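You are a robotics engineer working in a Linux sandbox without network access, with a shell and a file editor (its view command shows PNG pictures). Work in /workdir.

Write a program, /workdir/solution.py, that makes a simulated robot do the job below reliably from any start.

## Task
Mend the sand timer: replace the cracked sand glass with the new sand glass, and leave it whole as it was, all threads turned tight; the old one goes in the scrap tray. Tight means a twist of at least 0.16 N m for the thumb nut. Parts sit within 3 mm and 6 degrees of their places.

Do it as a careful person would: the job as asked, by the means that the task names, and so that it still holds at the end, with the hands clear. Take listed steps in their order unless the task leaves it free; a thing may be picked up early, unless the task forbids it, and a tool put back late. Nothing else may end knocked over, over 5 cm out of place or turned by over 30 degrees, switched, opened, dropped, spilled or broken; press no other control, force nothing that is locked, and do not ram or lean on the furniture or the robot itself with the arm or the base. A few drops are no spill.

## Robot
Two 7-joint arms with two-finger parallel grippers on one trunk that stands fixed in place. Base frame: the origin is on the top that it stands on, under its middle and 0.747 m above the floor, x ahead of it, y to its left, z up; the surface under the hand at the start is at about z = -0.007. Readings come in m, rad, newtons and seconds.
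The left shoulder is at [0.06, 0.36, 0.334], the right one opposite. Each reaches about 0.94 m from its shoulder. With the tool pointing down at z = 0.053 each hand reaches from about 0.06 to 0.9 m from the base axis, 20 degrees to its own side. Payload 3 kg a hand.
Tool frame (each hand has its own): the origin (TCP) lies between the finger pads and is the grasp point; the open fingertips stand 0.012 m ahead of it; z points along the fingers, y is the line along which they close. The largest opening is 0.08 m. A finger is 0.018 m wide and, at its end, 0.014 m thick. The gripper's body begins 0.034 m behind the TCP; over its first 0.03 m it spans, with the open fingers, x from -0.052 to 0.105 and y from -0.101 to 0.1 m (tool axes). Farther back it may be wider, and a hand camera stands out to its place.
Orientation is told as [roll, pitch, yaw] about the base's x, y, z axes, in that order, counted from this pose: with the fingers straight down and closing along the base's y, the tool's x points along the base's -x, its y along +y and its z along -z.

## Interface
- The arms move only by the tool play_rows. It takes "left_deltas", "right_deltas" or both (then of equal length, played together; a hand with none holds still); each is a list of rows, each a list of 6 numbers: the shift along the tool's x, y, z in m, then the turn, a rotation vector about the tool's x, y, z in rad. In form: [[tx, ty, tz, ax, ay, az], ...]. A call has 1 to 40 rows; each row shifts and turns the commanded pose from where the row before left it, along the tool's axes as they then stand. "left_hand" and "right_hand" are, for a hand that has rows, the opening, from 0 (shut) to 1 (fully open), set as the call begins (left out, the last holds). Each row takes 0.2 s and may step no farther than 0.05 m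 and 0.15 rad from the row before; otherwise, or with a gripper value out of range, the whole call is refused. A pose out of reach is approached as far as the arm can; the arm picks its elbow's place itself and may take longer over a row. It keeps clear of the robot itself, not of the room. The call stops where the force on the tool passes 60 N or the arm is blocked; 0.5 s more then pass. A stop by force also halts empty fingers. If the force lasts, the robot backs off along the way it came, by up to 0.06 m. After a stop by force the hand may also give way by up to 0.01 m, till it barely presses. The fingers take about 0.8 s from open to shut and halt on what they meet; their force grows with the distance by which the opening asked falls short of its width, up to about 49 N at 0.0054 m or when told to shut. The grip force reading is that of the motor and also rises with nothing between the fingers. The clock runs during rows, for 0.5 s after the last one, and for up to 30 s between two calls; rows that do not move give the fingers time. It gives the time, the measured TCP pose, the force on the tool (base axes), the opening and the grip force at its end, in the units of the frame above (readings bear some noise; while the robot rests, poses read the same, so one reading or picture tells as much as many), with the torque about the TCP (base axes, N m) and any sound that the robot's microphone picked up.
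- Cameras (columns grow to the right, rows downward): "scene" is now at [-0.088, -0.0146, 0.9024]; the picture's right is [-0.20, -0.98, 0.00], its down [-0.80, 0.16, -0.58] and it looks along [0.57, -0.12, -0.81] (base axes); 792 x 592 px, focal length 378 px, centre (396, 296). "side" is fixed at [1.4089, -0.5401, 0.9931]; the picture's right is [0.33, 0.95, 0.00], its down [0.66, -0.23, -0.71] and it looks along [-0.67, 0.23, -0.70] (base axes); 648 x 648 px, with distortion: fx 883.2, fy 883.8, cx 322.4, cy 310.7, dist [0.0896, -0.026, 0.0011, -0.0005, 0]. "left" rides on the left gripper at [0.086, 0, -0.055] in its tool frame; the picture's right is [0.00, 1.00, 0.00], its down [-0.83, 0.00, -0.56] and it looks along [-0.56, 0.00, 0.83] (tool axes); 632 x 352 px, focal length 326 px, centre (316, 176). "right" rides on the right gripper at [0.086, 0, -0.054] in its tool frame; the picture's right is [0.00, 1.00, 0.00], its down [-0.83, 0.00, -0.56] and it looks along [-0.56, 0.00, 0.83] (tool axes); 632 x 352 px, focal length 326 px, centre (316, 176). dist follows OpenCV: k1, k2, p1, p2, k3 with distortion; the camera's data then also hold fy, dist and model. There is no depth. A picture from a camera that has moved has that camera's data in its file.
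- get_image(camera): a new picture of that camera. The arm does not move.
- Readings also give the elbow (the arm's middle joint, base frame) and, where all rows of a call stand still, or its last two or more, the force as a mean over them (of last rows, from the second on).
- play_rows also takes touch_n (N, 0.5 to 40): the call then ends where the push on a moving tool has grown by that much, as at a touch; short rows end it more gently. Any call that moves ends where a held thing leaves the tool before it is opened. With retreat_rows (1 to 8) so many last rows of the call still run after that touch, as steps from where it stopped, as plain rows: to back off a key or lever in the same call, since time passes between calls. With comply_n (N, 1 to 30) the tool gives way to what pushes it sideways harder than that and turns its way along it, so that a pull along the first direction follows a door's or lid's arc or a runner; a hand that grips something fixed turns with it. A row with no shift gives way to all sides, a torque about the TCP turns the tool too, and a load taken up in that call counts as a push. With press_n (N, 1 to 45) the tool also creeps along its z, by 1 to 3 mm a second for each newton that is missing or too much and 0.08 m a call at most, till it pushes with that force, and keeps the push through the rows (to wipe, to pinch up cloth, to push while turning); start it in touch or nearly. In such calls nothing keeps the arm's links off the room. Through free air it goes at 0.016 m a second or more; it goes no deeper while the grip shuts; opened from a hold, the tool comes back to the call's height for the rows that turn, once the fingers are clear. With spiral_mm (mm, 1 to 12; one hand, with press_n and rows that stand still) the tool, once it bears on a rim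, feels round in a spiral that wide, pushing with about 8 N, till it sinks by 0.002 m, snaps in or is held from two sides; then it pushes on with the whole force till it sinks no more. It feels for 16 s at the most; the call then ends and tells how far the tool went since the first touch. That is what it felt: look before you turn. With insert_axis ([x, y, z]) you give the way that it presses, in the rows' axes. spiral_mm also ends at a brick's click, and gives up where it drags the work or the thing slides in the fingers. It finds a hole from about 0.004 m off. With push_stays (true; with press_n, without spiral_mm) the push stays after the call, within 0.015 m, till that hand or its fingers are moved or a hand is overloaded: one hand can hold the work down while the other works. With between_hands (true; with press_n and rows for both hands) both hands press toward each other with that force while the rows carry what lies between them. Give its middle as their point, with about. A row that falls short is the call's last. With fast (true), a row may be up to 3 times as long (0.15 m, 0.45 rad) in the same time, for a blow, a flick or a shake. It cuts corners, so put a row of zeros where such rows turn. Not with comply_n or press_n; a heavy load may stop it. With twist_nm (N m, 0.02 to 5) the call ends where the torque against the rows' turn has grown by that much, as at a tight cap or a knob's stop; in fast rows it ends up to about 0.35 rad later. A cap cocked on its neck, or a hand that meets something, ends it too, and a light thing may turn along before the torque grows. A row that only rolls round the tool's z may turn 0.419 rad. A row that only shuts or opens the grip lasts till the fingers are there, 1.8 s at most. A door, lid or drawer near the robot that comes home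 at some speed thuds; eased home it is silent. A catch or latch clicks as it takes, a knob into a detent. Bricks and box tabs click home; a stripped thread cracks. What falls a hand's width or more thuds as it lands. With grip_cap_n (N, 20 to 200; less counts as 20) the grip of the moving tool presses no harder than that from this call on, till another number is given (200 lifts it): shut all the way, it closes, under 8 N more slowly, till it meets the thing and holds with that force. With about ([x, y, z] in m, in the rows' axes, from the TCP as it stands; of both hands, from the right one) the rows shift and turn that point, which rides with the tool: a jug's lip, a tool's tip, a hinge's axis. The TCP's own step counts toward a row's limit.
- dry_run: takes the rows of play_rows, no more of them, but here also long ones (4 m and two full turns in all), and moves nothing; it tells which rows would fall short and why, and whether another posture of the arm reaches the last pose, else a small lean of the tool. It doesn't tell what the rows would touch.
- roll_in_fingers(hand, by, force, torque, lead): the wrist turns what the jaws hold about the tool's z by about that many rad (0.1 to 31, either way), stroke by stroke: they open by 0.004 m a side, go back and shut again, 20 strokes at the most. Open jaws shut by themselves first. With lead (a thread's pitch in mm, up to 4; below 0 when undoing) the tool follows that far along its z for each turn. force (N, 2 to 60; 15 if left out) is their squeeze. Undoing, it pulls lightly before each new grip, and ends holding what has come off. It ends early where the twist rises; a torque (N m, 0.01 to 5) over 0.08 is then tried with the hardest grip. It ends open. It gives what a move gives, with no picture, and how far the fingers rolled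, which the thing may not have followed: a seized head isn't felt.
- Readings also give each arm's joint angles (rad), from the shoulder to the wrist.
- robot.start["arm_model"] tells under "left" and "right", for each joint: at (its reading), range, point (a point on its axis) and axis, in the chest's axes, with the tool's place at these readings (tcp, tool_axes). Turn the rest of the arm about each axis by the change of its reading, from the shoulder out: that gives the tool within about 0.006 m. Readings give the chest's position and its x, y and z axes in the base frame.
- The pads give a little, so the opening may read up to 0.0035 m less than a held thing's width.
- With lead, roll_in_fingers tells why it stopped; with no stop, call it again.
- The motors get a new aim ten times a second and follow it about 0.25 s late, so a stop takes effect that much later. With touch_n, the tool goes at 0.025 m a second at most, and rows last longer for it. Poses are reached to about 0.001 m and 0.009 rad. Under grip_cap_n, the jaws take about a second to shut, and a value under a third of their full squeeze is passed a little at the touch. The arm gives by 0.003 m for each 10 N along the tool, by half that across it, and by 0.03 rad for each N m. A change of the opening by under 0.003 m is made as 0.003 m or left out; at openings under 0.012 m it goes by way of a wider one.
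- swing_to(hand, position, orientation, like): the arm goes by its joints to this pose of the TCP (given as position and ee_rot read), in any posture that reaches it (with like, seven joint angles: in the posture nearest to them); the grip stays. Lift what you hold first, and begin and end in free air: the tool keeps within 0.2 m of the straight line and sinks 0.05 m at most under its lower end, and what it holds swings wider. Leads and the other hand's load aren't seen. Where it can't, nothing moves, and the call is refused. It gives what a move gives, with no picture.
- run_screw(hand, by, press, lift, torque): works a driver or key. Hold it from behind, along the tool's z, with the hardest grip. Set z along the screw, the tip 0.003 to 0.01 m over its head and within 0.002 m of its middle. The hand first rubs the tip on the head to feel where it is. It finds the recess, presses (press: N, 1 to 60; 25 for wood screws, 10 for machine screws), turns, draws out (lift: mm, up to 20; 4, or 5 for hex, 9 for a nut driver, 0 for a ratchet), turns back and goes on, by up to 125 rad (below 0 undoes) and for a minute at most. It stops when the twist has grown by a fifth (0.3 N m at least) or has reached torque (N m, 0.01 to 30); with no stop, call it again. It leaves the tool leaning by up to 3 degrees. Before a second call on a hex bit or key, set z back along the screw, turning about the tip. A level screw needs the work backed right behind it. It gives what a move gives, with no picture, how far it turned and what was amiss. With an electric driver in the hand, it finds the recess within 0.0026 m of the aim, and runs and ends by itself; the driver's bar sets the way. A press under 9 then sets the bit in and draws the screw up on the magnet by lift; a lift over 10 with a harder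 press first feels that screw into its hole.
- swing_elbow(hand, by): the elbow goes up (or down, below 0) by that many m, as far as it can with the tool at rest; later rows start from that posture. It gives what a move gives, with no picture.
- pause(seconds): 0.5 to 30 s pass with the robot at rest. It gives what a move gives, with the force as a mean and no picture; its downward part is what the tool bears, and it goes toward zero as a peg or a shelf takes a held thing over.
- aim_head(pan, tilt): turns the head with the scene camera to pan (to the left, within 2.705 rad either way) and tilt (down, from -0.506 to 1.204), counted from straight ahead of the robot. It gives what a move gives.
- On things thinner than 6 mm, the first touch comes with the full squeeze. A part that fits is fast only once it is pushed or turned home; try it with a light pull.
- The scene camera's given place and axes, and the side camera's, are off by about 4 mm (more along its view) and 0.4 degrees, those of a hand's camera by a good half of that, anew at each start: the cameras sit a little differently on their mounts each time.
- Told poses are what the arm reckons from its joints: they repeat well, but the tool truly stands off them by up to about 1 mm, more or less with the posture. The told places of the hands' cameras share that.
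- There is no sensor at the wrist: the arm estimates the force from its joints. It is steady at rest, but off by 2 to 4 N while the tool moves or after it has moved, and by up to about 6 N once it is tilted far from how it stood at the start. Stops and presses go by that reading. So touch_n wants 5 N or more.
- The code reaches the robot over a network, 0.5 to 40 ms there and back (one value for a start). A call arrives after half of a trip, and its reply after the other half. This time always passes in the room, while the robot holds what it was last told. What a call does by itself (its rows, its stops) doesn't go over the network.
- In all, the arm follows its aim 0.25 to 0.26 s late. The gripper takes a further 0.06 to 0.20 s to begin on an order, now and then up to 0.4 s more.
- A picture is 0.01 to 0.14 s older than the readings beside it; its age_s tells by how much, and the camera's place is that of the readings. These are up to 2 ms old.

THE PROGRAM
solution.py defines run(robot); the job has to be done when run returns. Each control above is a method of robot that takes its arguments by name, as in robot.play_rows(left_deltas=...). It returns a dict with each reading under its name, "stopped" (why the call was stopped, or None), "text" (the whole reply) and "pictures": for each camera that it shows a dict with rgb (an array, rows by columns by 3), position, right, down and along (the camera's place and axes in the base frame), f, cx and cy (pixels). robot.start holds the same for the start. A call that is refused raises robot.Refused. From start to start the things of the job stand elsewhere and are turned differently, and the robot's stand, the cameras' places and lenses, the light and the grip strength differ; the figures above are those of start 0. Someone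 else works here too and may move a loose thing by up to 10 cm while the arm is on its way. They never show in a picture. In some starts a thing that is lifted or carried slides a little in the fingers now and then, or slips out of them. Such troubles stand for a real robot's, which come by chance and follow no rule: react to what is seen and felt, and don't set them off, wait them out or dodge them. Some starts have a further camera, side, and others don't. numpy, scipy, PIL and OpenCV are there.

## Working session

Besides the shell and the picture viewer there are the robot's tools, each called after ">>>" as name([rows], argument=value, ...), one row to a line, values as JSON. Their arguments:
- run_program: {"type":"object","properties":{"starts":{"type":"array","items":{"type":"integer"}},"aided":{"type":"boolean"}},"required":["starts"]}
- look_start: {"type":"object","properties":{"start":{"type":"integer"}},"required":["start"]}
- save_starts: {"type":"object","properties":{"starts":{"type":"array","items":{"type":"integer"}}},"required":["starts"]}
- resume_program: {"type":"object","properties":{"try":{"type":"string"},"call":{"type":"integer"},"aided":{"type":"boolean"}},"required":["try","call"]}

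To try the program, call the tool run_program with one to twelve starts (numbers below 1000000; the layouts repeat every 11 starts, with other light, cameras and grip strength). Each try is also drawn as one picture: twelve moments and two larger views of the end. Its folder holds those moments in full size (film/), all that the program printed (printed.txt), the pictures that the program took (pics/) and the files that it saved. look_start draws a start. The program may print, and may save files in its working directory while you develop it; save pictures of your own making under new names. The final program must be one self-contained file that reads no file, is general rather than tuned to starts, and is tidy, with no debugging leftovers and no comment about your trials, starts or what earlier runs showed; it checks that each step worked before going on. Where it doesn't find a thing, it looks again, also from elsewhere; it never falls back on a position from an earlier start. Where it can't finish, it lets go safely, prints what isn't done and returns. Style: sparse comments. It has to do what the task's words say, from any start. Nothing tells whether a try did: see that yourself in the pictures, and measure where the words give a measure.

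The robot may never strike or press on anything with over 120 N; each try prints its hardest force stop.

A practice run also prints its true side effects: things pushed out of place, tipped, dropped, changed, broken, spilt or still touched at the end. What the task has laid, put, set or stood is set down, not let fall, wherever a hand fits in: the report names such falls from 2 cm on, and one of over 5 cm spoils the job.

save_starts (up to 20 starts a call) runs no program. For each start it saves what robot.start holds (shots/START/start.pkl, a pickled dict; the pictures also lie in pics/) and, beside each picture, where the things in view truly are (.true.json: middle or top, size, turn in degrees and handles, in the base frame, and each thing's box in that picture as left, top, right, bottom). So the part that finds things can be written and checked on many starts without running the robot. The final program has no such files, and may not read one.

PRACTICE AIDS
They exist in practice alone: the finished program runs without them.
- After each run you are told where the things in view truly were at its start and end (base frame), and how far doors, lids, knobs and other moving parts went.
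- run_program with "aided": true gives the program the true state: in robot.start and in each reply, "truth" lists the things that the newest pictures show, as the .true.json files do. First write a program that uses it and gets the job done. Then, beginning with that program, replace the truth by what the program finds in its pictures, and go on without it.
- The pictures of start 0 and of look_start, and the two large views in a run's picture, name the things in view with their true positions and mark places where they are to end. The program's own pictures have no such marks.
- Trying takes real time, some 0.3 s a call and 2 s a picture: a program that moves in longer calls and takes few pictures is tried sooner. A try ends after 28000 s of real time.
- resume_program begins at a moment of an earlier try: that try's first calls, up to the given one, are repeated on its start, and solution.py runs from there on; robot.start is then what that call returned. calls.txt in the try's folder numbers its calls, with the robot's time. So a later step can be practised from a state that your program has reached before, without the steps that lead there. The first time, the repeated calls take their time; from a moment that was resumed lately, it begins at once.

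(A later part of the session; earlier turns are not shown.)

```bash
cd /workdir; cat src/h_fallen.py src/i_main.py; cat dev/tail.py dev/inject.py dev/m_full.py dev/ed.py
```

```text
    # -------- parts that have fallen

    def look_round(self, p, height):
        """Pictures of a place from four sides."""
        self.use(p)
        arm, views = self.arm, []
        arm.jaws(Arm.SPAN)
        back = 0.27 * (self.bench.z + height - p[2])
        for twist in np.array([2.2, 0.8, -0.8, -2.2]) * math.copysign(1, arm.twist(arm.aim)):
            self.travel(self.raised(self.overlooking(arm.twisted(p, twist).apply(np.array([-back, 0, 0])), twist, height)))
            views.append(self.look())
        return views

    def others(self, part):
        """Points on everything else that is known to stand on the table."""
        things = [t for t in self.things if t is not part and self.where(t) is not None]
        return np.concatenate([self.where(t).apply(t.skin) for t in things])

    def hunt(self, part, views, places):
        """The score and likeliest pose of a loose part, whichever way up; places are (middle, radius) of level areas."""
        middle = UP * part.height / 2
        solids, taken = moved(DISC if part is self.plate else part.solids, -middle), cKDTree(self.others(part))
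        skin, compass = part.skin - middle, yaws(TURN, 0.2 if part.height > 0.1 else 0.53)

        def pulled(pose):
            for spread in (0.008, 0.004):
                pose = refine(views, solids, pose, [0.004, 0.004, spread, 0.2, 0.2, 0])[0]
            return pose

        def score(pose):
            scores = np.array([view.score(solids, pose) for view in views])
            if part in self.nuts or part is self.cup:
                core, around = pose.p + ring(0.005), pose.p + ring(part.radius + 0.008)
                scores += np.clip([view.yellowness(core) - view.yellowness(around) for view in views], 0, 0.3) - 0.1
            return np.sort(scores) @ [0, 0.2, 0.4, 0.4] - 3 * max((taken.query(pose.apply(skin))[0] < 0.004).mean() - 0.5, 0)

        def evidence(pose):
            return sum((view.hits(solids, pose) - 0.25).sum() for view in views)

        found = []
        for level, radius in places:
            for tilt in part.rests:
                lean = turn_y(math.radians(tilt))
                rest = level - UP * (skin @ lean[2]).min()
                turns, rises = ([R @ lean for R in compass], [0.003]) if tilt % 180 else ([lean], [0, 0.004, 0.008])
                poses = sweep(views, solids, rest, radius, turns, rises, views[0].camera.p[2] - rest[2], 0.4 if tilt else 0.18)[0]
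                found += [pulled(pose) for _, pose in poses[:5]] or [Pose(rest, lean)]
        best = max(found, key=score)
        top = score(best)
        near = [pose for pose in found if np.linalg.norm(pose.p - best.p) < 0.02]
        if part in self.nuts:
            near += [pulled(Pose(best.p, R @ turn_y(math.pi / 2))) for R in compass]
        for _ in range(2):
            best = max(near, key=evidence)
            near += [pulled(best @ Pose(UP * k * part.height / 5 * (part.height < 0.1), turn_y(math.pi))) for k in (-1, 0, 1)]
        self.found = [(score(p), p) for p in found]; self.near = [(evidence(p), p) for p in near]
        return top, max(near, key=evidence) @ upright(-middle)

    def locate(self, part, radius):
        """Search in and round the place where a part was last, then make sure of it from nearer by."""
        last = self.where(part).p * FLAT + UP * self.bench.z
        part.pose = upright(last)
        self.fitted.pop(part, None)
        ledges = [(self.frame.pose.p + UP * z, 0.06) for z in part.ledges]
        around = (last + ring(0.2, count=6)).clip([0.28, -0.7, -1], [0.8, 0.7, 1])
        for centre, radius in [(last, radius)] + [(centre, 0.2) for centre in around]:
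            score, pose = self.hunt(part, self.look_round(centre, 0.26), [(centre, radius)] + ledges * (radius > 0.1))
            if score > 0.8 * part.sure:
                skin = pose.apply(part.skin)
                level = np.r_[pose.apply(UP * part.height / 2)[:2], skin[:, 2].min()]
                views = self.look_round(level, skin[:, 2].max() + 0.11 - self.bench.z)
                score, pose = self.hunt(part, views, [(level - UP * 0.003, 0.015)])
                if score > 1.2 * part.sure:
                    return pose
        raise Stuck(f"the {part.name} is nowhere to be seen")

    def seated(self, part):
        off = self.frame.pose.local(part.pose.apply(np.outer([0, part.grip], UP))) - part.seat
        if np.abs(off[:, :2]).max() < 0.004 and -0.003 < off[0, 2] < 0.012 and part.pose.tilt < 0.4:
            self.fitted[part] = off[0, 2] if off[0, 2] > 0.002 else 0.0
        return part in self.fitted

    def handy(self, part):
        """Whether a part stands upright where it can be taken in the usual way."""
        if part.pose.tilt * max(part.radius, part.height / 2) > 0.003:
            return False
        p = part.pose.p
        part.pose = upright(np.r_[p[:2], self.bench.z] if p[2] < self.bench.z + 0.002 else p)
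        self.use(p, self.frame.pose.p)
        self.arm.jaws(part.opening)
        choices = ANY_HEADING.reshape(3, -1).T if part.period else [ANY_HEADING]
        hands = [self.roomiest(p + UP * part.grip, headings, part) for headings in choices]
        return 0.28 < self.arm.reach(p) < 0.77 and min(self.clearance(hand, part, pad=0.008) for hand in hands) > 0.004

    def landings(self, part, held):
        """Hand poses over the table from which a held part comes to stand or lie, as (cost, pose, tilt), best first."""
        options, rests = [], np.radians([0, -90, 90, 180])
        slack = np.maximum(0.6 * math.atan2(part.width, part.height), [0, 0.3, 0.3, 0])
        for lean in np.radians(range(-50, 80, 5)):
            hand = Pose(np.zeros(3), turn_y(lean))
            load = hand @ held
            foot = load.apply(part.skin)[:, 2].min()
            low = min(foot, self.arm.fingertips(hand, 0)[:, 2].min(), hand.apply(Arm.PALM)[:, 2].min() - 0.005)
            if foot - low < 0.013:
                off = (wrap(math.atan2(load.R[0, 2], load.R[2, 2]) - rests) / slack) ** 2
                costs = off + off ** 2 + [0, 2, 2.2, 4.5] + (0.3 if lean > 0 else 1) * lean ** 2 + 20 * (foot - low)
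                options.append((costs, Pose(-np.r_[load.apply(UP * part.height / 2)[:2], low], hand.R)))
        return sorted((min(((costs[k], pose, rest) for costs, pose in options), key=FIRST) for k, rest in enumerate(rests)), key=FIRST)

    def holds(self, part, cramped):
        """The ways to grip a part across its axis, best first. Where it is cramped, the hand may stand off to one side
        with the jaws wide open, and a nut is round enough to be gripped as if it stood."""
        arm, others, hulls = self.arm, self.others(part), self.obstacles(part)
        pose = Pose(part.pose.p, turn_z(math.atan2(*part.pose.R[1::-1, 2])) @ turn_y(part.pose.tilt))
        floor = np.clip(pose.apply(part.skin)[:, 2].min(), self.bench.z, self.bench.z + 0.014)
        if cramped and part in self.nuts:
            pose = upright(pose.apply(UP * part.height / 2) - UP * part.height / 2)

        def penalty(hand, opening):
            body = arm.body(hand)
            room = min(arm.room(hand, opening, others), body[:, 2].min() - floor,
                       4 * (arm.fingertips(hand, opening)[:, 2].min() - floor + 0.002),
                       self.bench.clearance(body, [], 0) + 0.008, self.bench.clearance(body[len(Arm.PALM):], hulls, 0.004))
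            again = sum(np.linalg.norm(hand.p - old.p) < 0.01 and np.abs(hand.R - old.R).max() < 0.4 for old in self.missed)
            return math.inf if room < -0.001 else (600 * max(0.005 - room, 0) + 2 * again + 2.5 * (not arm.at_ease(hand))
                                                   + 0.5 * hand.tilt ** 2 + 0.05 * abs(arm.twist(hand)))

        found = []
        for height, width, slant in part.girths:
            opening = Arm.SPAN if cramped else width + 0.014
            sides = np.unique(np.array([-1, 0, 1]) * ((opening - width) / 2 - 0.005) * cramped)
            for pitch in np.radians(range(-slant, slant + 1, 5)):
                grip = Pose(UP * height, turn_y(pitch)) @ upright(UP * 0.006)
                hands = [pose @ Pose(np.zeros(3), R) @ grip @ Pose(np.array([0, y, 0]), np.eye(3)) for R in yaws(TURN, 0.262) for y in sides]
                hands = [hand for hand in hands if hand.tilt < 0.9 and abs(arm.twist(hand)) < Arm.TWIST + 0.25 * cramped]
                if hands and arm.room(grip, width + 0.003, part.skin) > 0:
                    cost = self.landings(part, grip.inverse())[0][0]
                    found += [Hold(cost + penalty(hand, opening), hand, width, opening, grip.inverse()) for hand in hands]
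        return sorted((hold for hold in found if hold.cost < math.inf), key=FIRST)

    def best_hold(self, part, arms):
        for cramped in (False, True):
            for arm in arms:
                self.switch_to(arm)
                for hold in self.holds(part, cramped)[:30]:
                    if arm.reaches(hold.hand):
                        return hold
        raise Stuck(f"the {part.name} lies out of reach")

    def pick_up(self, part, hold):
        """Take a part however it lies, coming along the hand's axis from where the arm is in the clear."""
        arm, hand = self.arm, hold.hand
        arm.jaws(hold.opening)
        for distance in np.arange(0.04, 0.3, 0.02):
            ready = hand @ upright(UP * distance)
            if self.clearance(ready) > 0.01:
                break
        self.travel(ready)
        if arm.lower(hand, hand.R[:, 2]) > 0.004 or abs(arm.jaws(0.0) - hold.width) > 0.008:
            arm.jaws(hold.opening)
            self.missed.append(hand)
        else:
            arm.load, arm.held = part, hold.held
        arm.shift(ready.p - hand.p, math.ceil(distance / 0.006))

    def lay_down(self, part):
        """Set a part down in a roomy place: upright if the hold on it allows, else lying ready for a hold that does."""
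        arm, plans = self.arm, []
        for cost, stance, tilt in self.landings(part, arm.held):
            plans.append((cost + 0.5, [stance], tilt))
            if 1 < abs(tilt) < 2:
                across = Pose(np.array([-part.height / 4, 0, 0.025]), turn_y(-0.35))
                plans.append((cost, [stance, upright([0, 0, 0], math.pi * (tilt > 0)) @ across], tilt))
        plans.sort(key=FIRST)
        for cost, stances, tilt in plans:
            spot = self.free_place(part, self.obstacles(self.board), stances, abs(math.sin(tilt)) * part.height / 4)
            if spot and cost < plans[0][0] + 3:
                break
        else:
            raise Trouble(f"there is no room for the {part.name}")
        hand = spot @ stances[0]
        self.travel(Pose(hand.p + UP * 0.045, hand.R))
        arm.lower(Pose(hand.p - UP * 0.004, hand.R))
        part.pose, arm.load = arm.pose @ arm.held, None
        arm.jaws(arm.read("opening") + 0.016)
        arm.shift(UP * 0.06, 6)

    def recover(self, part):
        """Find a part that has gone astray, and bring it to stand where it can be taken; the arms take turns at it."""
        for attempt in range(9):
            radius = 0.06 if self.arm.load else 0.2
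            if self.arm.load:
                self.lay_down(part)
            part.pose = self.locate(part, radius)
            if part is self.old and part.pose.R[:, 2] @ turn_z(self.arm.bearing(part.pose.p)) @ [-0.2, 0, 1] < 0:
                part.pose = part.pose @ Pose(UP * part.height, turn_y(math.pi))
            if self.seated(part) or self.handy(part):
                part.astray = False
                return
            self.use(part.pose.p)
            arms = sorted(self.arms, key=lambda arm: arm is self.arm, reverse=attempt % 4 < 2)
            self.pick_up(part, self.best_hold(part, arms))
        raise Stuck(f"the {part.name} can't be set upright")

    # -------- all of it

    def back_off(self):
        arm = self.arm
        arm.ease()
        if not arm.load and arm.read("gripper_force") > 5:
            arm.jaws(arm.read("opening") + 0.007)
        arm.shift(arm.aim.R[:, 2] * np.clip(self.bench.z + 0.33 - arm.pose.p[2], 0, 0.045), 6)

    def persist(self, step, *args):
        """Do a step; after a mishap, get clear and go at it again."""
        trouble = None
        for _ in range(7):
            try:
                if trouble:
                    self.back_off()
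                return step(*args)
            except Dropped:
                arm, part = self.arm, self.arm.load
                part.pose, arm.load = arm.pose @ arm.held, None
                trouble = part.doubt("slipped out of the fingers")
            except (Trouble, self.robot.Refused) as mishap:
                trouble = mishap
            print(f"Mishap: {trouble}")
        raise Stuck(trouble)

    def carry(self, part, put, to):
        if part.astray:
            self.recover(part)
        if self.arm.load is not part:
            self.use(self.where(part).p, to.pose.p)
            self.take(part)
        put(part)

    def mend(self):
        frame = self.frame
        self.survey()
        self.persist(self.use, frame.pose.p, self.tray.pose.p)
        self.home, main = frame.pose, self.arm
        for nut in self.nuts:
            self.persist(self.steadied, nut, self.loosen, 1)
        self.persist(self.switch_to, main)
        for part in self.nuts + [self.plate, self.cup]:
            self.persist(self.carry, part, self.park, frame)
        self.persist(self.carry, self.old, self.scrap, self.tray)
        self.scrapped = True
        for part in (self.new, self.cup, self.plate):
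            self.persist(self.carry, part, self.fit, frame)
        for nut in self.nuts:
            self.persist(self.screw_on, nut)
        for nut in self.nuts:
            self.persist(self.steadied, nut, self.tighten, -1)
        self.persist(self.turn_timer, self.home.yaw)

    def leave(self):
        """Set down whatever is held and draw both hands off."""
        if self.arm:
            self.back_off()
            if self.arm.load:
                self.lay_down(self.arm.load)
        for arm in self.arms:
            self.retire(arm)

    def undone(self):
        return ([] if self.scrapped else ["the cracked glass isn't in the scrap tray"]) + [
            f"the {part.name} isn't in its place" for part in (self.new, self.cup, self.plate) if part not in self.fitted] + [
            f"the {nut.name} hasn't been tightened" for nut in self.nuts if nut not in self.twists]


def run(robot):
    job = Job(robot)
    for stage in (job.mend, job.leave):
        try:
            stage()
        except (Stuck, Trouble, Dropped, robot.Refused) as trouble:
            print(f"Stopped: {trouble}")
    print("Not done: " + "; ".join(job.undone()) if job.undone() else "The sand timer is mended.")


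# ================= development only
import json, traceback, time, pickle
LOG = open('log.txt', 'w')
def fm(v, k=1000, d=1): return '[' + ','.join('%.*f' % (d, x * k) for x in np.ravel(v)) + ']'
def show(x):
    if isinstance(x, Pose): return fm(x.p) + 'y%.1f' % math.degrees(x.yaw) + ('t%.1f' % math.degrees(x.tilt) if x.tilt > 0.002 else '')
    if isinstance(x, Thing): return x.name
    if isinstance(x, (float, np.floating)): return '%.4g' % x
    if isinstance(x, np.ndarray): return fm(x)
    if isinstance(x, (tuple, list)): return '(' + ' '.join(show(y) for y in x[:6]) + ')'
    if isinstance(x, View): return 'view%d' % getattr(x, 'n', 0)
    if isinstance(x, Arm): return x.side
    if callable(x): return getattr(x, '__name__', 'f')
    return str(x)[:60]
DEPTH = [0]
def log(*a): print(' ' * DEPTH[0] + ' '.join(map(str, a)), file=LOG, flush=True)
ARM_MODEL = {'left': {'at': [0.551, 0.21869, 0.06754, 1.58563, -0.01484, 1.3371, 0.61959], 'range': [[-2.86234, 2.86234], [-1.72788, 1.72788], [-2.86234, 2.86234], [0.10472, 3.03687], [-2.86234, 2.86234], [-0.57596, 3.12414], [-3.64774, 2.07694]], 'point': [[0.06, 0.36, 0.0], [0.06, 0.36, 0.0], [0.1184, 0.3241, 0.3085], [0.184, 0.2773, 0.2906], [0.5042, 0.05, 0.2822], [0.5042, 0.05, 0.2822], [0.5758, -0.0012, 0.1753]], 'axis': [[0.0, 0.0, -1.0], [0.5236, 0.852, 0.0], [-0.1849, 0.1136, -0.9762], [0.5785, 0.8155, -0.0146], [-0.7916, 0.5657, 0.231], [0.5814, 0.8136, -0.0002], [-0.0003, 0.0005, 1.0]], 'slides': [False, False, False, False, False, False, False], 'tcp': [0.5758, -0.0013, 0.0753], 'tool_axes': [[-1.0, 0.0008, -0.0003], [0.0008, 1.0, -0.0005], [0.0003, -0.0005, -1.0]]}, 'right': {'at': [-0.17279, -0.58713, -0.05829, 2.45254, -0.03386, 1.27514, -0.21328], 'range': [[-2.86234, 2.86234], [-1.72788, 1.72788], [-2.86234,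 2.86234], [0.10472, 3.03687], [-2.86234, 2.86234], [-0.57596, 3.12414], [-3.64774, 2.07694]], 'point': [[0.06, -0.36, 0.0], [0.06, -0.36, 0.0], [-0.1125, -0.3299, 0.2631], [-0.0457, -0.3464, 0.3087], [0.3363, -0.4313, 0.2759], [0.3363, -0.4313, 0.2759], [0.4224, -0.4498, 0.169]], 'axis': [[0.0, 0.0, 1.0], [0.1719, 0.9851, 0.0], [-0.5457, 0.0953, 0.8325], [0.2194, 0.9751, 0.0323], [0.9354, -0.2009, -0.2909], [0.2099, 0.9777, -0.0001], [0.0005, -0.0002, -1.0]], 'slides': [False, False, False, False, False, False, False], 'tcp': [0.4225, -0.4498, 0.069], 'tool_axes': [[-1.0, -0.0017, -0.0005], [-0.0017, 1.0, -0.0002], [0.0005, -0.0002, -1.0]]}}
class Spy:
    def __init__(s, robot): s.r, s.start, s.Refused, s.n, s.truth, s.t, s.pics = robot, {'arm_model': ARM_MODEL, **robot.start}, robot.Refused, 0, None, 0, []
    def __getattr__(s, name):
        def call(**k):
            o = getattr(s.r, name)(**k); s.n += 1; s.t = o.get('time_s', s.t)
            s.truth = o.get('truth', s.truth)
            if name == 'play_rows':
                h = 'left' if 'left_deltas' in k else 'right'; rows = np.array(k[h + '_deltas'])
                ex = {a: b for a, b in k.items() if 'deltas' not in a}
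                L = [l for l in o['text'].split('\n') if not l.startswith(('right', 'chest', 'head', 'left', 'time', 'stops so'))]
                log('.', s.n, 't%.0f' % s.t, h[0], len(rows), fm(rows[:, :3].sum(0)), '%.2f' % rows[:, 5].sum(), *['%s=%s' % (a[-5:], show(b)) for a, b in ex.items()], '> p', fm(o[h + '_position']), fm(o[h + '_ee_rot'], 57.3), 'F', fm(o[h + '_ft_force'], 1), 'Tz%.2f' % o[h + '_ft_torque'][2], 'H', fm(o[('left' if h == 'right' else 'right') + '_ft_force'], 1), 'q', fm(o[h + '_joint angles'][:3], 1, 2), 'o%.1f' % (o[h + '_opening'] * 1000), 'g%.0f' % o[h + '_gripper_force'], *[l[:110] for l in L])
            else:
                s.pics.append(dict(n=s.n, name=name, truth=s.truth))
                log('.', s.n, name, o['text'][:200]) if name == 'dry_run' else log('.', s.n, name, *list(k.values())[:1], fm(o[k['hand'] + '_joint angles'], 1, 2) + str(o['stopped'] or '') if name == 'swing_to' else ' '.join('%s%sy%g%s' % (t['name'][:5], fm(t['centre'], d=0), t['yaw'], 't%g' % t['tilt'] if t.get('tilt') else '') for t in s.truth or [] if 'yaw' in t and 'centre' in t and t['name'][:7] not in ('timer l', 'scrap t', 'spares ')))
            return o
        return call
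def trace(cls, name, pre=False, extra=None):
    f = getattr(cls, name)
    def g(self, *a, **k):
        if pre: log('>', name, *map(show, a))
        DEPTH[0] += pre
        try: r = f(self, *a, **k)
        finally: DEPTH[0] -= pre
        if not pre or r is not None: log('=', name, *map(show, a), '->', show(r), extra(self, *a) if extra else '')
        return r
    setattr(cls, name, g)
for name in 'steadied look_round survey calibrate seek take park scrap fit unscrew screw_on start_nut turn_timer tighten loosen let_go recover locate pick_up lay_down leave inspect'.split():
    if hasattr(Job, name): trace(Job, name, True)
NAMES = {'timer': ('timer frame', 0.0853, 90), 'top plate': ('top plate', 0.013, 90), 'new glass': ('new sand glass', 0.058, 0), 'cracked glass': ('cracked sand glass', 0.058, 0), 'thumb nut': ('thumb nut', 0.01, 0), 'cup': ('cup', 0.0055, 0)}
def true_of(job, thing, near=None):
    name, dz, dy = NAMES.get('thumb nut' if 'nut' in thing.name else thing.name, (thing.name, 0, 0))
    c = [t for t in job.robot.truth or [] if name in t['name'] and 'centre' in t]
    if not c: return None
    near = job.where(thing).p if near is None else near
    t = min(c, key=lambda t: np.linalg.norm(np.array(t['centre']) - near))
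    return upright(np.array(t['centre']) - UP * dz, math.radians(t['yaw'] + dy)), t.get('tilt', 0)
def terr(job, thing=None, pose=None):
    thing = thing or job.frame; pose = pose or job.where(thing); t = true_of(job, thing, pose.p)
    return 'ERR%sy%.1f t%g' % (fm(pose.p - t[0].p), math.degrees(wrap(pose.yaw - t[0].yaw, thing.period or 1e-9)), t[1]) if t else ''
LAST = [0, 0]
_search = search
def search(*a, **k):
    r = _search(*a, **k); LAST[:] = r[0] if r else (0, 0); return r
trace(Job, 'recognise', extra=lambda s, v, t, *a: 's%.2f %s' % (LAST[0], show(t.pose)))
trace(Job, 'pinpoint', extra=lambda s, t, *a: show(t.pose) + ' ' + terr(s, t))
trace(Job, 'gauge', extra=lambda s, *a: 'held ' + show(s.arm.held) + (lambda t: ' TRUE ' + fm(s.arm.pose.local(t[0].p)) + 't%g' % t[1] if t else '')(true_of(s, s.arm.load, s.arm.pose.p)))
trace(Job, 'follow', extra=lambda s, n, *a: 's%.2f rise %.2f nut %s %s' % (LAST[0], s.fitted[n] * 1000, show(s.where(n)), terr(s)))
for name in 'feel_table spot_from_afar set_down grasp nut_rise lift_nut offset seated handy'.split():
    if hasattr(Job, name): trace(Job, name)
trace(Arm, 'lower')
_fp = Job.free_place
def free_place(s, part, h, st=(), *a):
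    r = _fp(s, part, h, st, *a); log('= free_place', part.name, show(list(st)), show(r)); return r
Job.free_place = free_place
_play = Arm.play
def play(self, rows, **k):
    try: return _play(self, rows, **k)
    finally: log('~', fm(self.pose.p - self.aim.p))
Arm.play = play
def run(robot):
    spy = Spy(robot); job = Job(spy); t0 = time.time()
    try:
        main(job)
        print('done', spy.n, 'calls', spy.t, 's')
    except Exception as e:
        log(traceback.format_exc()); print('FAILED', spy.n, spy.t, repr(e)[:200], traceback.format_exc().strip().split('\n')[-4].strip()[-60:])
    log('mounts', *[fm(a.mount.p) + fm(Rotation.from_matrix(a.mount.R).as_rotvec(), 57.3, 2) for a in job.arms], 'real', time.time() - t0)
    json.dump(spy.pics, open('pics.json', 'w'))
    json.dump({a.side: [a.mount.p.tolist(), a.mount.R.tolist()] for a in job.arms}, open('mounts.json', 'w'))
def main(job):
    try: job.mend()
    finally: job.leave(); print(job.undone(), [round(t, 2) for t in job.twists.values()])

RNG = np.random.default_rng()
DROP = dict(delay=None, t0=None)
_play2 = Arm.play
def play(self, rows, **k):
    rows = list(rows)
    if self.load and DROP['delay'] is not None and not k:
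        t, z = self.robot.t, self.pose.p[2]
        DROP.setdefault('z', z)
        for i, row in enumerate(rows):
            if DROP['t0'] is None and z > DROP['z'] + 0.02: DROP['t0'] = t
            if DROP['t0'] is not None and t >= DROP['t0'] + DROP['delay']:
                DROP.update(delay=None, t0=None); DROP.pop('z')
                if i: _play2(self, rows[:i])
                load, self.load = self.load, None
                log('INJECTED DROP', load.name)
                _play2(self, [self.STILL], **{self.side + '_hand': min(1, (self.read('opening') + 0.005) / 0.08)})
                _play2(self, rows[i:i + 2] + [[0, 0, 0.012, 0, 0, 0]])
                _play2(self, [self.STILL], **{self.side + '_hand': 0.0})
                self.load = load
                if self.read('opening') > 0.01: log('DID NOT DROP'); raise Trouble('no drop')
                DROP['mine'] = 1
                raise Dropped
            t += 0.2; z += row[2]
    return _play2(self, rows, **k)
Arm.play = play
_look = Arm.look
def look(self):
    v = _look(self); v.n = self.robot.n; v.truth = self.robot.truth; return v
Arm.look = look
def tp(p): return None if p is None else (np.array(p.p), np.array(p.R))
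def save_case(job, part, views, places, found=None):
    d = dict(part=part.name, places=places, z=job.bench.z, poses={t.name: tp(t.pose) for t in job.things}, fitted={t.name: r for t, r in job.fitted.items()}, found=tp(found),
             views=[dict(n=v.n, camera=tp(v.camera), hand=tp(v.hand), covered=np.packbits(v.covered), truth=v.truth) for v in views], side=job.arm.side,
             room=np.float32(job.bench.room), heights=np.float32(job.bench.heights))
    pickle.dump(d, open('case%04d.pkl' % job.robot.n, 'wb'))
def true_fallen(job, part, views, near):
    name = NAMES['thumb nut' if 'nut' in part.name else part.name][0]
    c = [t for v in views for t in v.truth or [] if name in t['name'] and 'centre' in t]
    if part in job.nuts:
        others = [job.where(n).apply(UP * 0.01) for n in job.nuts if n is not part]
        c = [t for t in c if min(np.linalg.norm(o - t['centre']) for o in others) > 0.008]
    return min(c, key=lambda t: np.linalg.norm(near - t['centre'])) if c else None
_hunt = Job.hunt
def hunt(job, part, views, places):
    t0 = time.time(); s, pose = _hunt(job, part, views, places); save_case(job, part, views, places, pose)
    m = pose.apply(UP * part.height / 2); t = true_fallen(job, part, views, m) or dict(centre=[0, 0, 0], tilt=-1); rel = job.frame.pose.local(np.array(t['centre']))
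    line = '%s s%.2f e%.1f t%d/%d r%d z%d' % (part.name[:5], s, 1000 * np.linalg.norm(m - t['centre']), math.degrees(pose.tilt), t['tilt'], 1000 * np.hypot(*rel[:2]), 1000 * rel[2])
    log('HUNT', len(places), line, '%ds' % (time.time() - t0))
    if len(places) == 1: print(line, end='; ')
    return s, pose
Job.hunt = hunt
import builtins
def print(*a, **k):
    if str(a[0]).startswith('Mishap') and not k:
        log(*a)
        if 'slipped' in a[0] and DROP.pop('mine', 0): return
        return builtins.print('M:' + a[0][12:90], end='; ')
    builtins.print(*a, **k)
SEEN = set()
_carry = Job.carry
def carry(job, part, put, to):
    if (part, put.__name__) not in SEEN and not part.astray:
        SEEN.add((part, put.__name__)); DROP.pop('z', None)
        DROP.update(delay=RNG.uniform(1.5, 5) if RNG.random() < (0.6 if part in job.nuts else 1) else None, t0=None)
    try: return _carry(job, part, put, to)
    finally: DROP.update(delay=None)
Job.carry = carry
for _n in ('park', 'fit', 'scrap', 'start_nut'): getattr(Job, _n).__name__ = _n
def sub(f,*pairs):
    f='/workdir/src/'+f; s=open(f).read()
    for a,b in pairs:
        assert s.count(a)==1,(f,a,s.count(a)); s=s.replace(a,b)
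    open(f,'w').write(s)
def between(f,a,b,new):
    f='/workdir/src/'+f; s=open(f).read(); i=s.index(a); j=s.index(b,i) if b else len(s); open(f,'w').write(s[:i]+new+s[j:])
```

```bash
cd /workdir; cat dev/m_prof.py; grep -n "lower\|FAIL\|Trouble" runs/043_start2/log.txt | tail -20; cat dev/t_mc.py; cat v/l.sh
```

```text
def main(job):
    job.survey(); job.persist(job.use, job.frame.pose.p, job.tray.pose.p); arm = job.arm
    p = np.array([0.46, -0.10, job.bench.z]); arm.jaws(0.03); out = []
    for deg in (-50, -40, -33, -27, -20, 0, 45, 52, 60, 70, 80, 90):
        hand = arm.twisted(p + UP * (0.11 if deg < -30 else 0.075), arm.sign * (0.785 if deg >= 0 else 2.2)).nudged([0, 0, 0, 0, math.radians(deg), 0])
        if not arm.reaches(Pose(p + UP * 0.06, hand.R)): out.append('%d:no' % deg); continue
        if job.clearance(Pose(p + UP * 0.04, hand.R)) < 0: out.append('%d:blocked' % deg); continue
        job.travel(hand); arm.lower(upright(p)); P = arm.pose
        out.append('%.1f:%.1f' % (math.copysign(math.degrees(P.tilt), deg), 1000 * (P.p[2] - p[2]))); arm.rise_to(p[2] + 0.12)
    print(*out); job.leave()
39: = lower [363.2,70.6,164.7]y0.0 -> 0.01995 
65:= lower [460.0,-100.0,-4.4]y0.0 -> 0.0326 
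88:= lower [460.0,-100.0,-4.4]y0.0 -> 0.0148 
108:= lower [460.0,-100.0,-4.4]y0.0 -> 0.0124 
118:= lower [460.0,-100.0,-4.4]y0.0 -> 0.0151 
128:= lower [460.0,-100.0,-4.4]y0.0 -> 0.0147 
138:= lower [460.0,-100.0,-4.4]y0.0 -> 0.0222 
148:= lower [460.0,-100.0,-4.4]y0.0 -> 0.0332 
158:= lower [460.0,-100.0,-4.4]y0.0 -> 0.0434 
193:    raise Trouble(f"the {self.side} arm doesn't reach {goal.p.round(2)}")
194:<run_path>.Trouble: the right arm doesn't reach [ 0.58 -0.02  0.33]
exec(open('/workdir/dev/surv.py').read())
import time,os
def files():
    F={}
    for f in sorted(glob.glob('/workdir/runs/0[24]*/pics/00[3-6]_scene.png')): F[int(f.split('_start')[1].split('/')[0])]=f
    return F
def cache(n):
    f=files()[n]; job=surveyed(n,f); return f,[tuple(t.pose) for t in (job.frame,job.tray,job.new,job.board)]
def scene(n):
    f,P=pickle.load(open('/workdir/dev/surv2.pkl','rb'))[n]; job=Job(Fake(n%11))
    for t,p in zip((job.frame,job.tray,job.new,job.board),P): t.pose=Pose(*p)
    job.bench=Bench(lv(f),job.frame.pose.p); job.bench.map_out([job.frame,job.tray],job.new,job.board)
    job.retire=lambda a:None; job.calibrate=lambda:None
    for a in job.arms: a.jaws=lambda o,a=a: job.readings.update({a.side+'_opening':o})
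    job.use(job.frame.pose.p,job.tray.pose.p); return job
def ikq(arm,goal):
    lo,hi=np.array(arm.links['range']).T
    def f(q):
        off=goal.inverse()@arm.hand_at(q); return np.r_[off.p*100,Rotation.from_matrix(off.R).as_rotvec()*20,0.2*q[2]]
    b=arm.bearing(goal.p)*-arm.sign
    r=least_squares(f,np.clip([b,0.3,0,2,0,1.8,-0.785+arm.sign*arm.twist(goal)],lo+.06,hi-.06),bounds=(lo+.05,hi-.05),max_nfev=25); return r.x,np.abs(r.fun[:6]).max()<0.1 and abs(r.x[2])<0.5
Arm.reaches=lambda arm,goal: ikq(arm,goal)[1]
def parkall(job,parts):
    for p in parts:
        job.fitted.pop(p); job.put=lambda part,place,h: setattr(part,'pose',upright(place)); job.park(p)
def best(job,part,k):
    job.use(part.pose.p)
    try: return job.best_hold(part,sorted(job.arms,key=lambda a:a is job.arm,reverse=k%4<2))
    except Stuck: return None
def story(job,part):
    s=''
    for k in range(6):
        if part.pose.tilt<0.05 and job.handy(part): return s+'.'
        o=best(job,part,k)
        if not o: return s+'X'
        arm=job.arm; arm.load,arm.held=part,o.held; got=[]
        def stop(h): got.append(h); raise KeyError
        job.travel=stop
        try: job.lay_down(part)
        except KeyError: pass
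        except Trouble: arm.load=None; return s+'R'
        arm.load=None; P=got[0]@o.held; a=P.R[:,2]; t=round(P.tilt/(math.pi/2))*math.pi/2
        R=turn_z(math.atan2(a[1],a[0]))@turn_y(t); m=P.apply(UP*part.height/2)-R[:,2]*part.height/2
        part.pose=Pose(np.r_[m[:2],job.bench.z-(part.skin@R[2]).min()],R); s+=arm.side[0]
    return s+'L'
def one(n):
    rng=np.random.default_rng(n+SEED); job=scene(n); out=[]; main=job.arm; t0=time.time(); job.put=lambda part,place,h: setattr(part,'pose',upright(place))
    for part,before,tilts in ((job.nuts[0],[],(0,0,90,90,180)),(job.cup,job.nuts[1:]+[job.plate],(0,0,0)),(job.old,[],(90,90,90,68)),(job.new,[],(90,90,90,68))):
        job.arm=main; parkall(job,before); job.fitted.pop(part,0); r=[]
        if part in (job.old,job.new): to=(job.tray if part is job.old else job.new).pose.p
        else: job.park(part); to=part.pose.p
        for tilt in tilts:
            job.frame.pose=upright(job.frame.pose.p,rng.uniform(0,6.28))
            while True:
                R=turn_z(rng.uniform(0,6.28))@turn_y(math.radians(tilt)); p=job.frame.pose.p+np.r_[rng.uniform(-.2,.2,2),-(part.skin@R[2]).min()]
                sk=Pose(p,R).apply(part.skin); g=np.linalg.norm((sk-job.frame.pose.p)[:,:2],axis=1).min()-0.058
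                if 0<g<0.025 and unit((sk.mean(0)-job.frame.pose.p)*FLAT)@unit((to-job.frame.pose.p)*FLAT)>0.6 and cKDTree(job.others(part)).query(sk)[0].min()>0.001 and job.bench.heights[job.bench.index(sk)].max()<0.03: break
            part.pose=Pose(p,R); job.arm=main; r.append('%d/%d%s'%(tilt,g*1000,story(job,part)))
        out.append(' '.join(r)); job.fitted[part]=0; part.pose=None; job.arm=main
        if part is job.old: job.fitted.pop(part); part.pose=job.tray.pose
        elif part is not job.new: parkall(job,[part])
    return '%d: %s (%ds)'%(n,' | '.join(out),time.time()-t0)
SEED=0
if __name__=='__main__':
    from multiprocessing import Pool
    with Pool(2) as P:
        if not os.path.exists('/workdir/dev/surv2.pkl'): pickle.dump(P.map(cache,range(11)),open('/workdir/dev/surv2.pkl','wb'))
        for l in P.imap(one,range(11)): print(l,flush=True)
#!/bin/bash
# run_start fromline toline [filter]
sed -n "$2,$3p" /workdir/runs/$1/log.txt | grep -v "^ *~" | grep -v "${4:-NOTHING}" | sed -e 's/^ *//; s/ get_image .*/ img/; s/ q \[[^]]*\]//; s/(view0 view0)//; s/view0 //; s/<lambda> //; s/stopped in row \([0-9]*\) ([a-z]* hand): the force on the tool changed.*/TOUCH\1/; s/thumb nut /n/g; s/^\. \([0-9]*\) t[0-9]* [rl] [0-9]* \[[^]]*\] [-0-9.]* /\1 /; s/> p //; s/uch_n=5 //; s/  */ /g' | cut -c1-${W:-150}
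```

```bash
cd /workdir; W=170 v/l.sh 043_start2 44 95
```

```text
. 23 dry_run every row is in reach
. 24 dry_run every row is in reach
25 [460.3,-101.0,237.0] [0.2,-39.9,-48.2] F [-0.3,3.2,-1.0] Tz-0.24 H [-0.5,-0.7,-0.5] o30.0 g0
. 26 swing_to right [2.40,0.41,-1.66,2.45,-0.42,0.77,1.89]
. 27 swing_to right [2.41,0.39,-1.66,2.45,-0.45,0.78,1.91]
. 28 swing_to right [2.41,0.39,-1.66,2.45,-0.45,0.78,1.91]
. 29 swing_to right [2.41,0.39,-1.66,2.45,-0.45,0.78,1.91]
30 [460.3,-100.4,105.0] [0.3,-39.9,-48.2] F [-1.1,2.5,0.6] Tz-0.16 H [-0.3,-0.8,-0.4] o30.0 g0
31 [464.6,-101.5,45.1] [1.6,-39.7,-49.8] F [-0.3,0.9,0.1] Tz-0.06 H [-0.7,-1.5,0.2] o30.0 g0 the right wrist leant on something, up to 66 N hardest press of base, trunk o
32 [469.6,-103.0,40.2] [2.8,-39.5,-51.5] F [1.0,2.0,0.5] Tz-0.09 H [-1.0,-0.7,-0.4] o30.0 g0 the right wrist leant on something, up to 68 N hardest press of base, trunk o
33 [474.3,-104.5,35.7] [4.2,-39.2,-53.1] F [-1.3,0.8,0.9] Tz0.07 H [-0.7,-0.7,-0.3] o30.0 g0 the right wrist leant on something, up to 65 N hardest press of base, trunk o
34 [480.3,-106.1,29.6] [5.6,-38.9,-54.8] F [-2.4,-0.2,1.4] Tz0.23 H [-0.6,-0.8,0.0] o30.0 g0 the right wrist leant on something, up to 65 N hardest press of base, trunk o
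35 [489.1,-117.8,28.2] [7.3,-38.5,-56.8] F [1.7,0.5,-0.8] Tz-0.26 H [-0.9,-0.8,0.5] o30.0 g0 the right wrist leant on something, up to 69 N hardest press of base, trunk o
= lower [460.0,-100.0,-4.4]y0.0 -> 0.0326 
36 [489.1,-118.0,114.9] [7.3,-38.6,-56.8] F [2.2,1.5,0.5] Tz-0.10 H [-0.7,-0.6,0.7] o30.0 g0 hardest press of base, trunk or arm so far: 68 N
. 37 dry_run every row is in reach
38 [488.9,-117.8,115.0] [7.3,-38.6,-56.8] F [2.1,1.2,0.5] Tz-0.06 H [-0.8,-0.9,0.6] o30.0 g0 hardest press of base, trunk or arm so far: 68 N
. 39 swing_to right [1.84,0.63,-1.13,2.46,-0.30,0.40,2.02]
. 40 swing_to right [1.84,0.63,-1.13,2.46,-0.30,0.40,2.02]
. 41 swing_to right [1.84,0.63,-1.13,2.46,-0.30,0.40,2.02]
. 42 swing_to right [1.84,0.63,-1.13,2.46,-0.30,0.40,2.02]
43 [460.3,-99.9,114.8] [-0.1,-33.2,-48.2] F [2.3,-0.6,2.5] Tz-0.07 H [-1.0,-0.9,0.5] o30.0 g0 hardest press of base, trunk or arm so far: 68 N
. 44 swing_to right [1.84,0.52,-1.09,2.48,-0.28,0.47,1.89]
. 45 swing_to right [1.84,0.52,-1.09,2.48,-0.28,0.47,1.89]
. 46 swing_to right [1.84,0.52,-1.09,2.48,-0.28,0.47,1.89]
. 47 swing_to right [1.84,0.52,-1.09,2.48,-0.28,0.47,1.89]
48 [460.4,-100.3,105.2] [-0.1,-33.2,-48.2] F [1.0,0.6,3.8] Tz0.02 H [-0.8,-0.8,0.6] o30.0 g0 hardest press of base, trunk or arm so far: 68 N
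49 [460.7,-100.0,24.8] [-0.1,-33.2,-48.2] F [0.9,2.3,1.1] Tz-0.19 H [-1.0,-0.7,0.6] o30.0 g0 hardest press of base, trunk or arm so far: 68 N
50 [463.1,-101.0,10.7] [0.3,-33.2,-48.8] F [-1.1,2.7,0.0] Tz-0.08 H [-1.0,-0.8,0.4] o30.0 g0 the right wrist leant on something, up to 28 N hardest press of base, trunk o
51 [461.2,-101.1,10.4] [-0.2,-33.0,-48.0] F [0.0,2.5,1.3] Tz-0.02 H [-1.1,-1.0,0.5] o30.0 g0 the right wrist leant on something, up to 6 N hardest press of base, trunk or
= lower [460.0,-100.0,-4.4]y0.0 -> 0.0148 
52 [459.4,-100.9,115.8] [-0.2,-32.9,-48.0] F [-0.4,0.3,-0.2] Tz0.01 H [-1.2,-1.0,0.6] o30.0 g0 hardest press of base, trunk or arm so far: 68 N
. 53 dry_run every row is in reach
. 54 dry_run every row is in reach
. 55 dry_run every row is in reach
56 [461.5,-100.5,115.7] [-0.2,-33.0,-48.0] F [-0.2,0.2,-1.1] Tz0.04 H [-1.0,-0.8,0.8] o30.0 g0 hardest press of base, trunk or arm so far: 68 N
```

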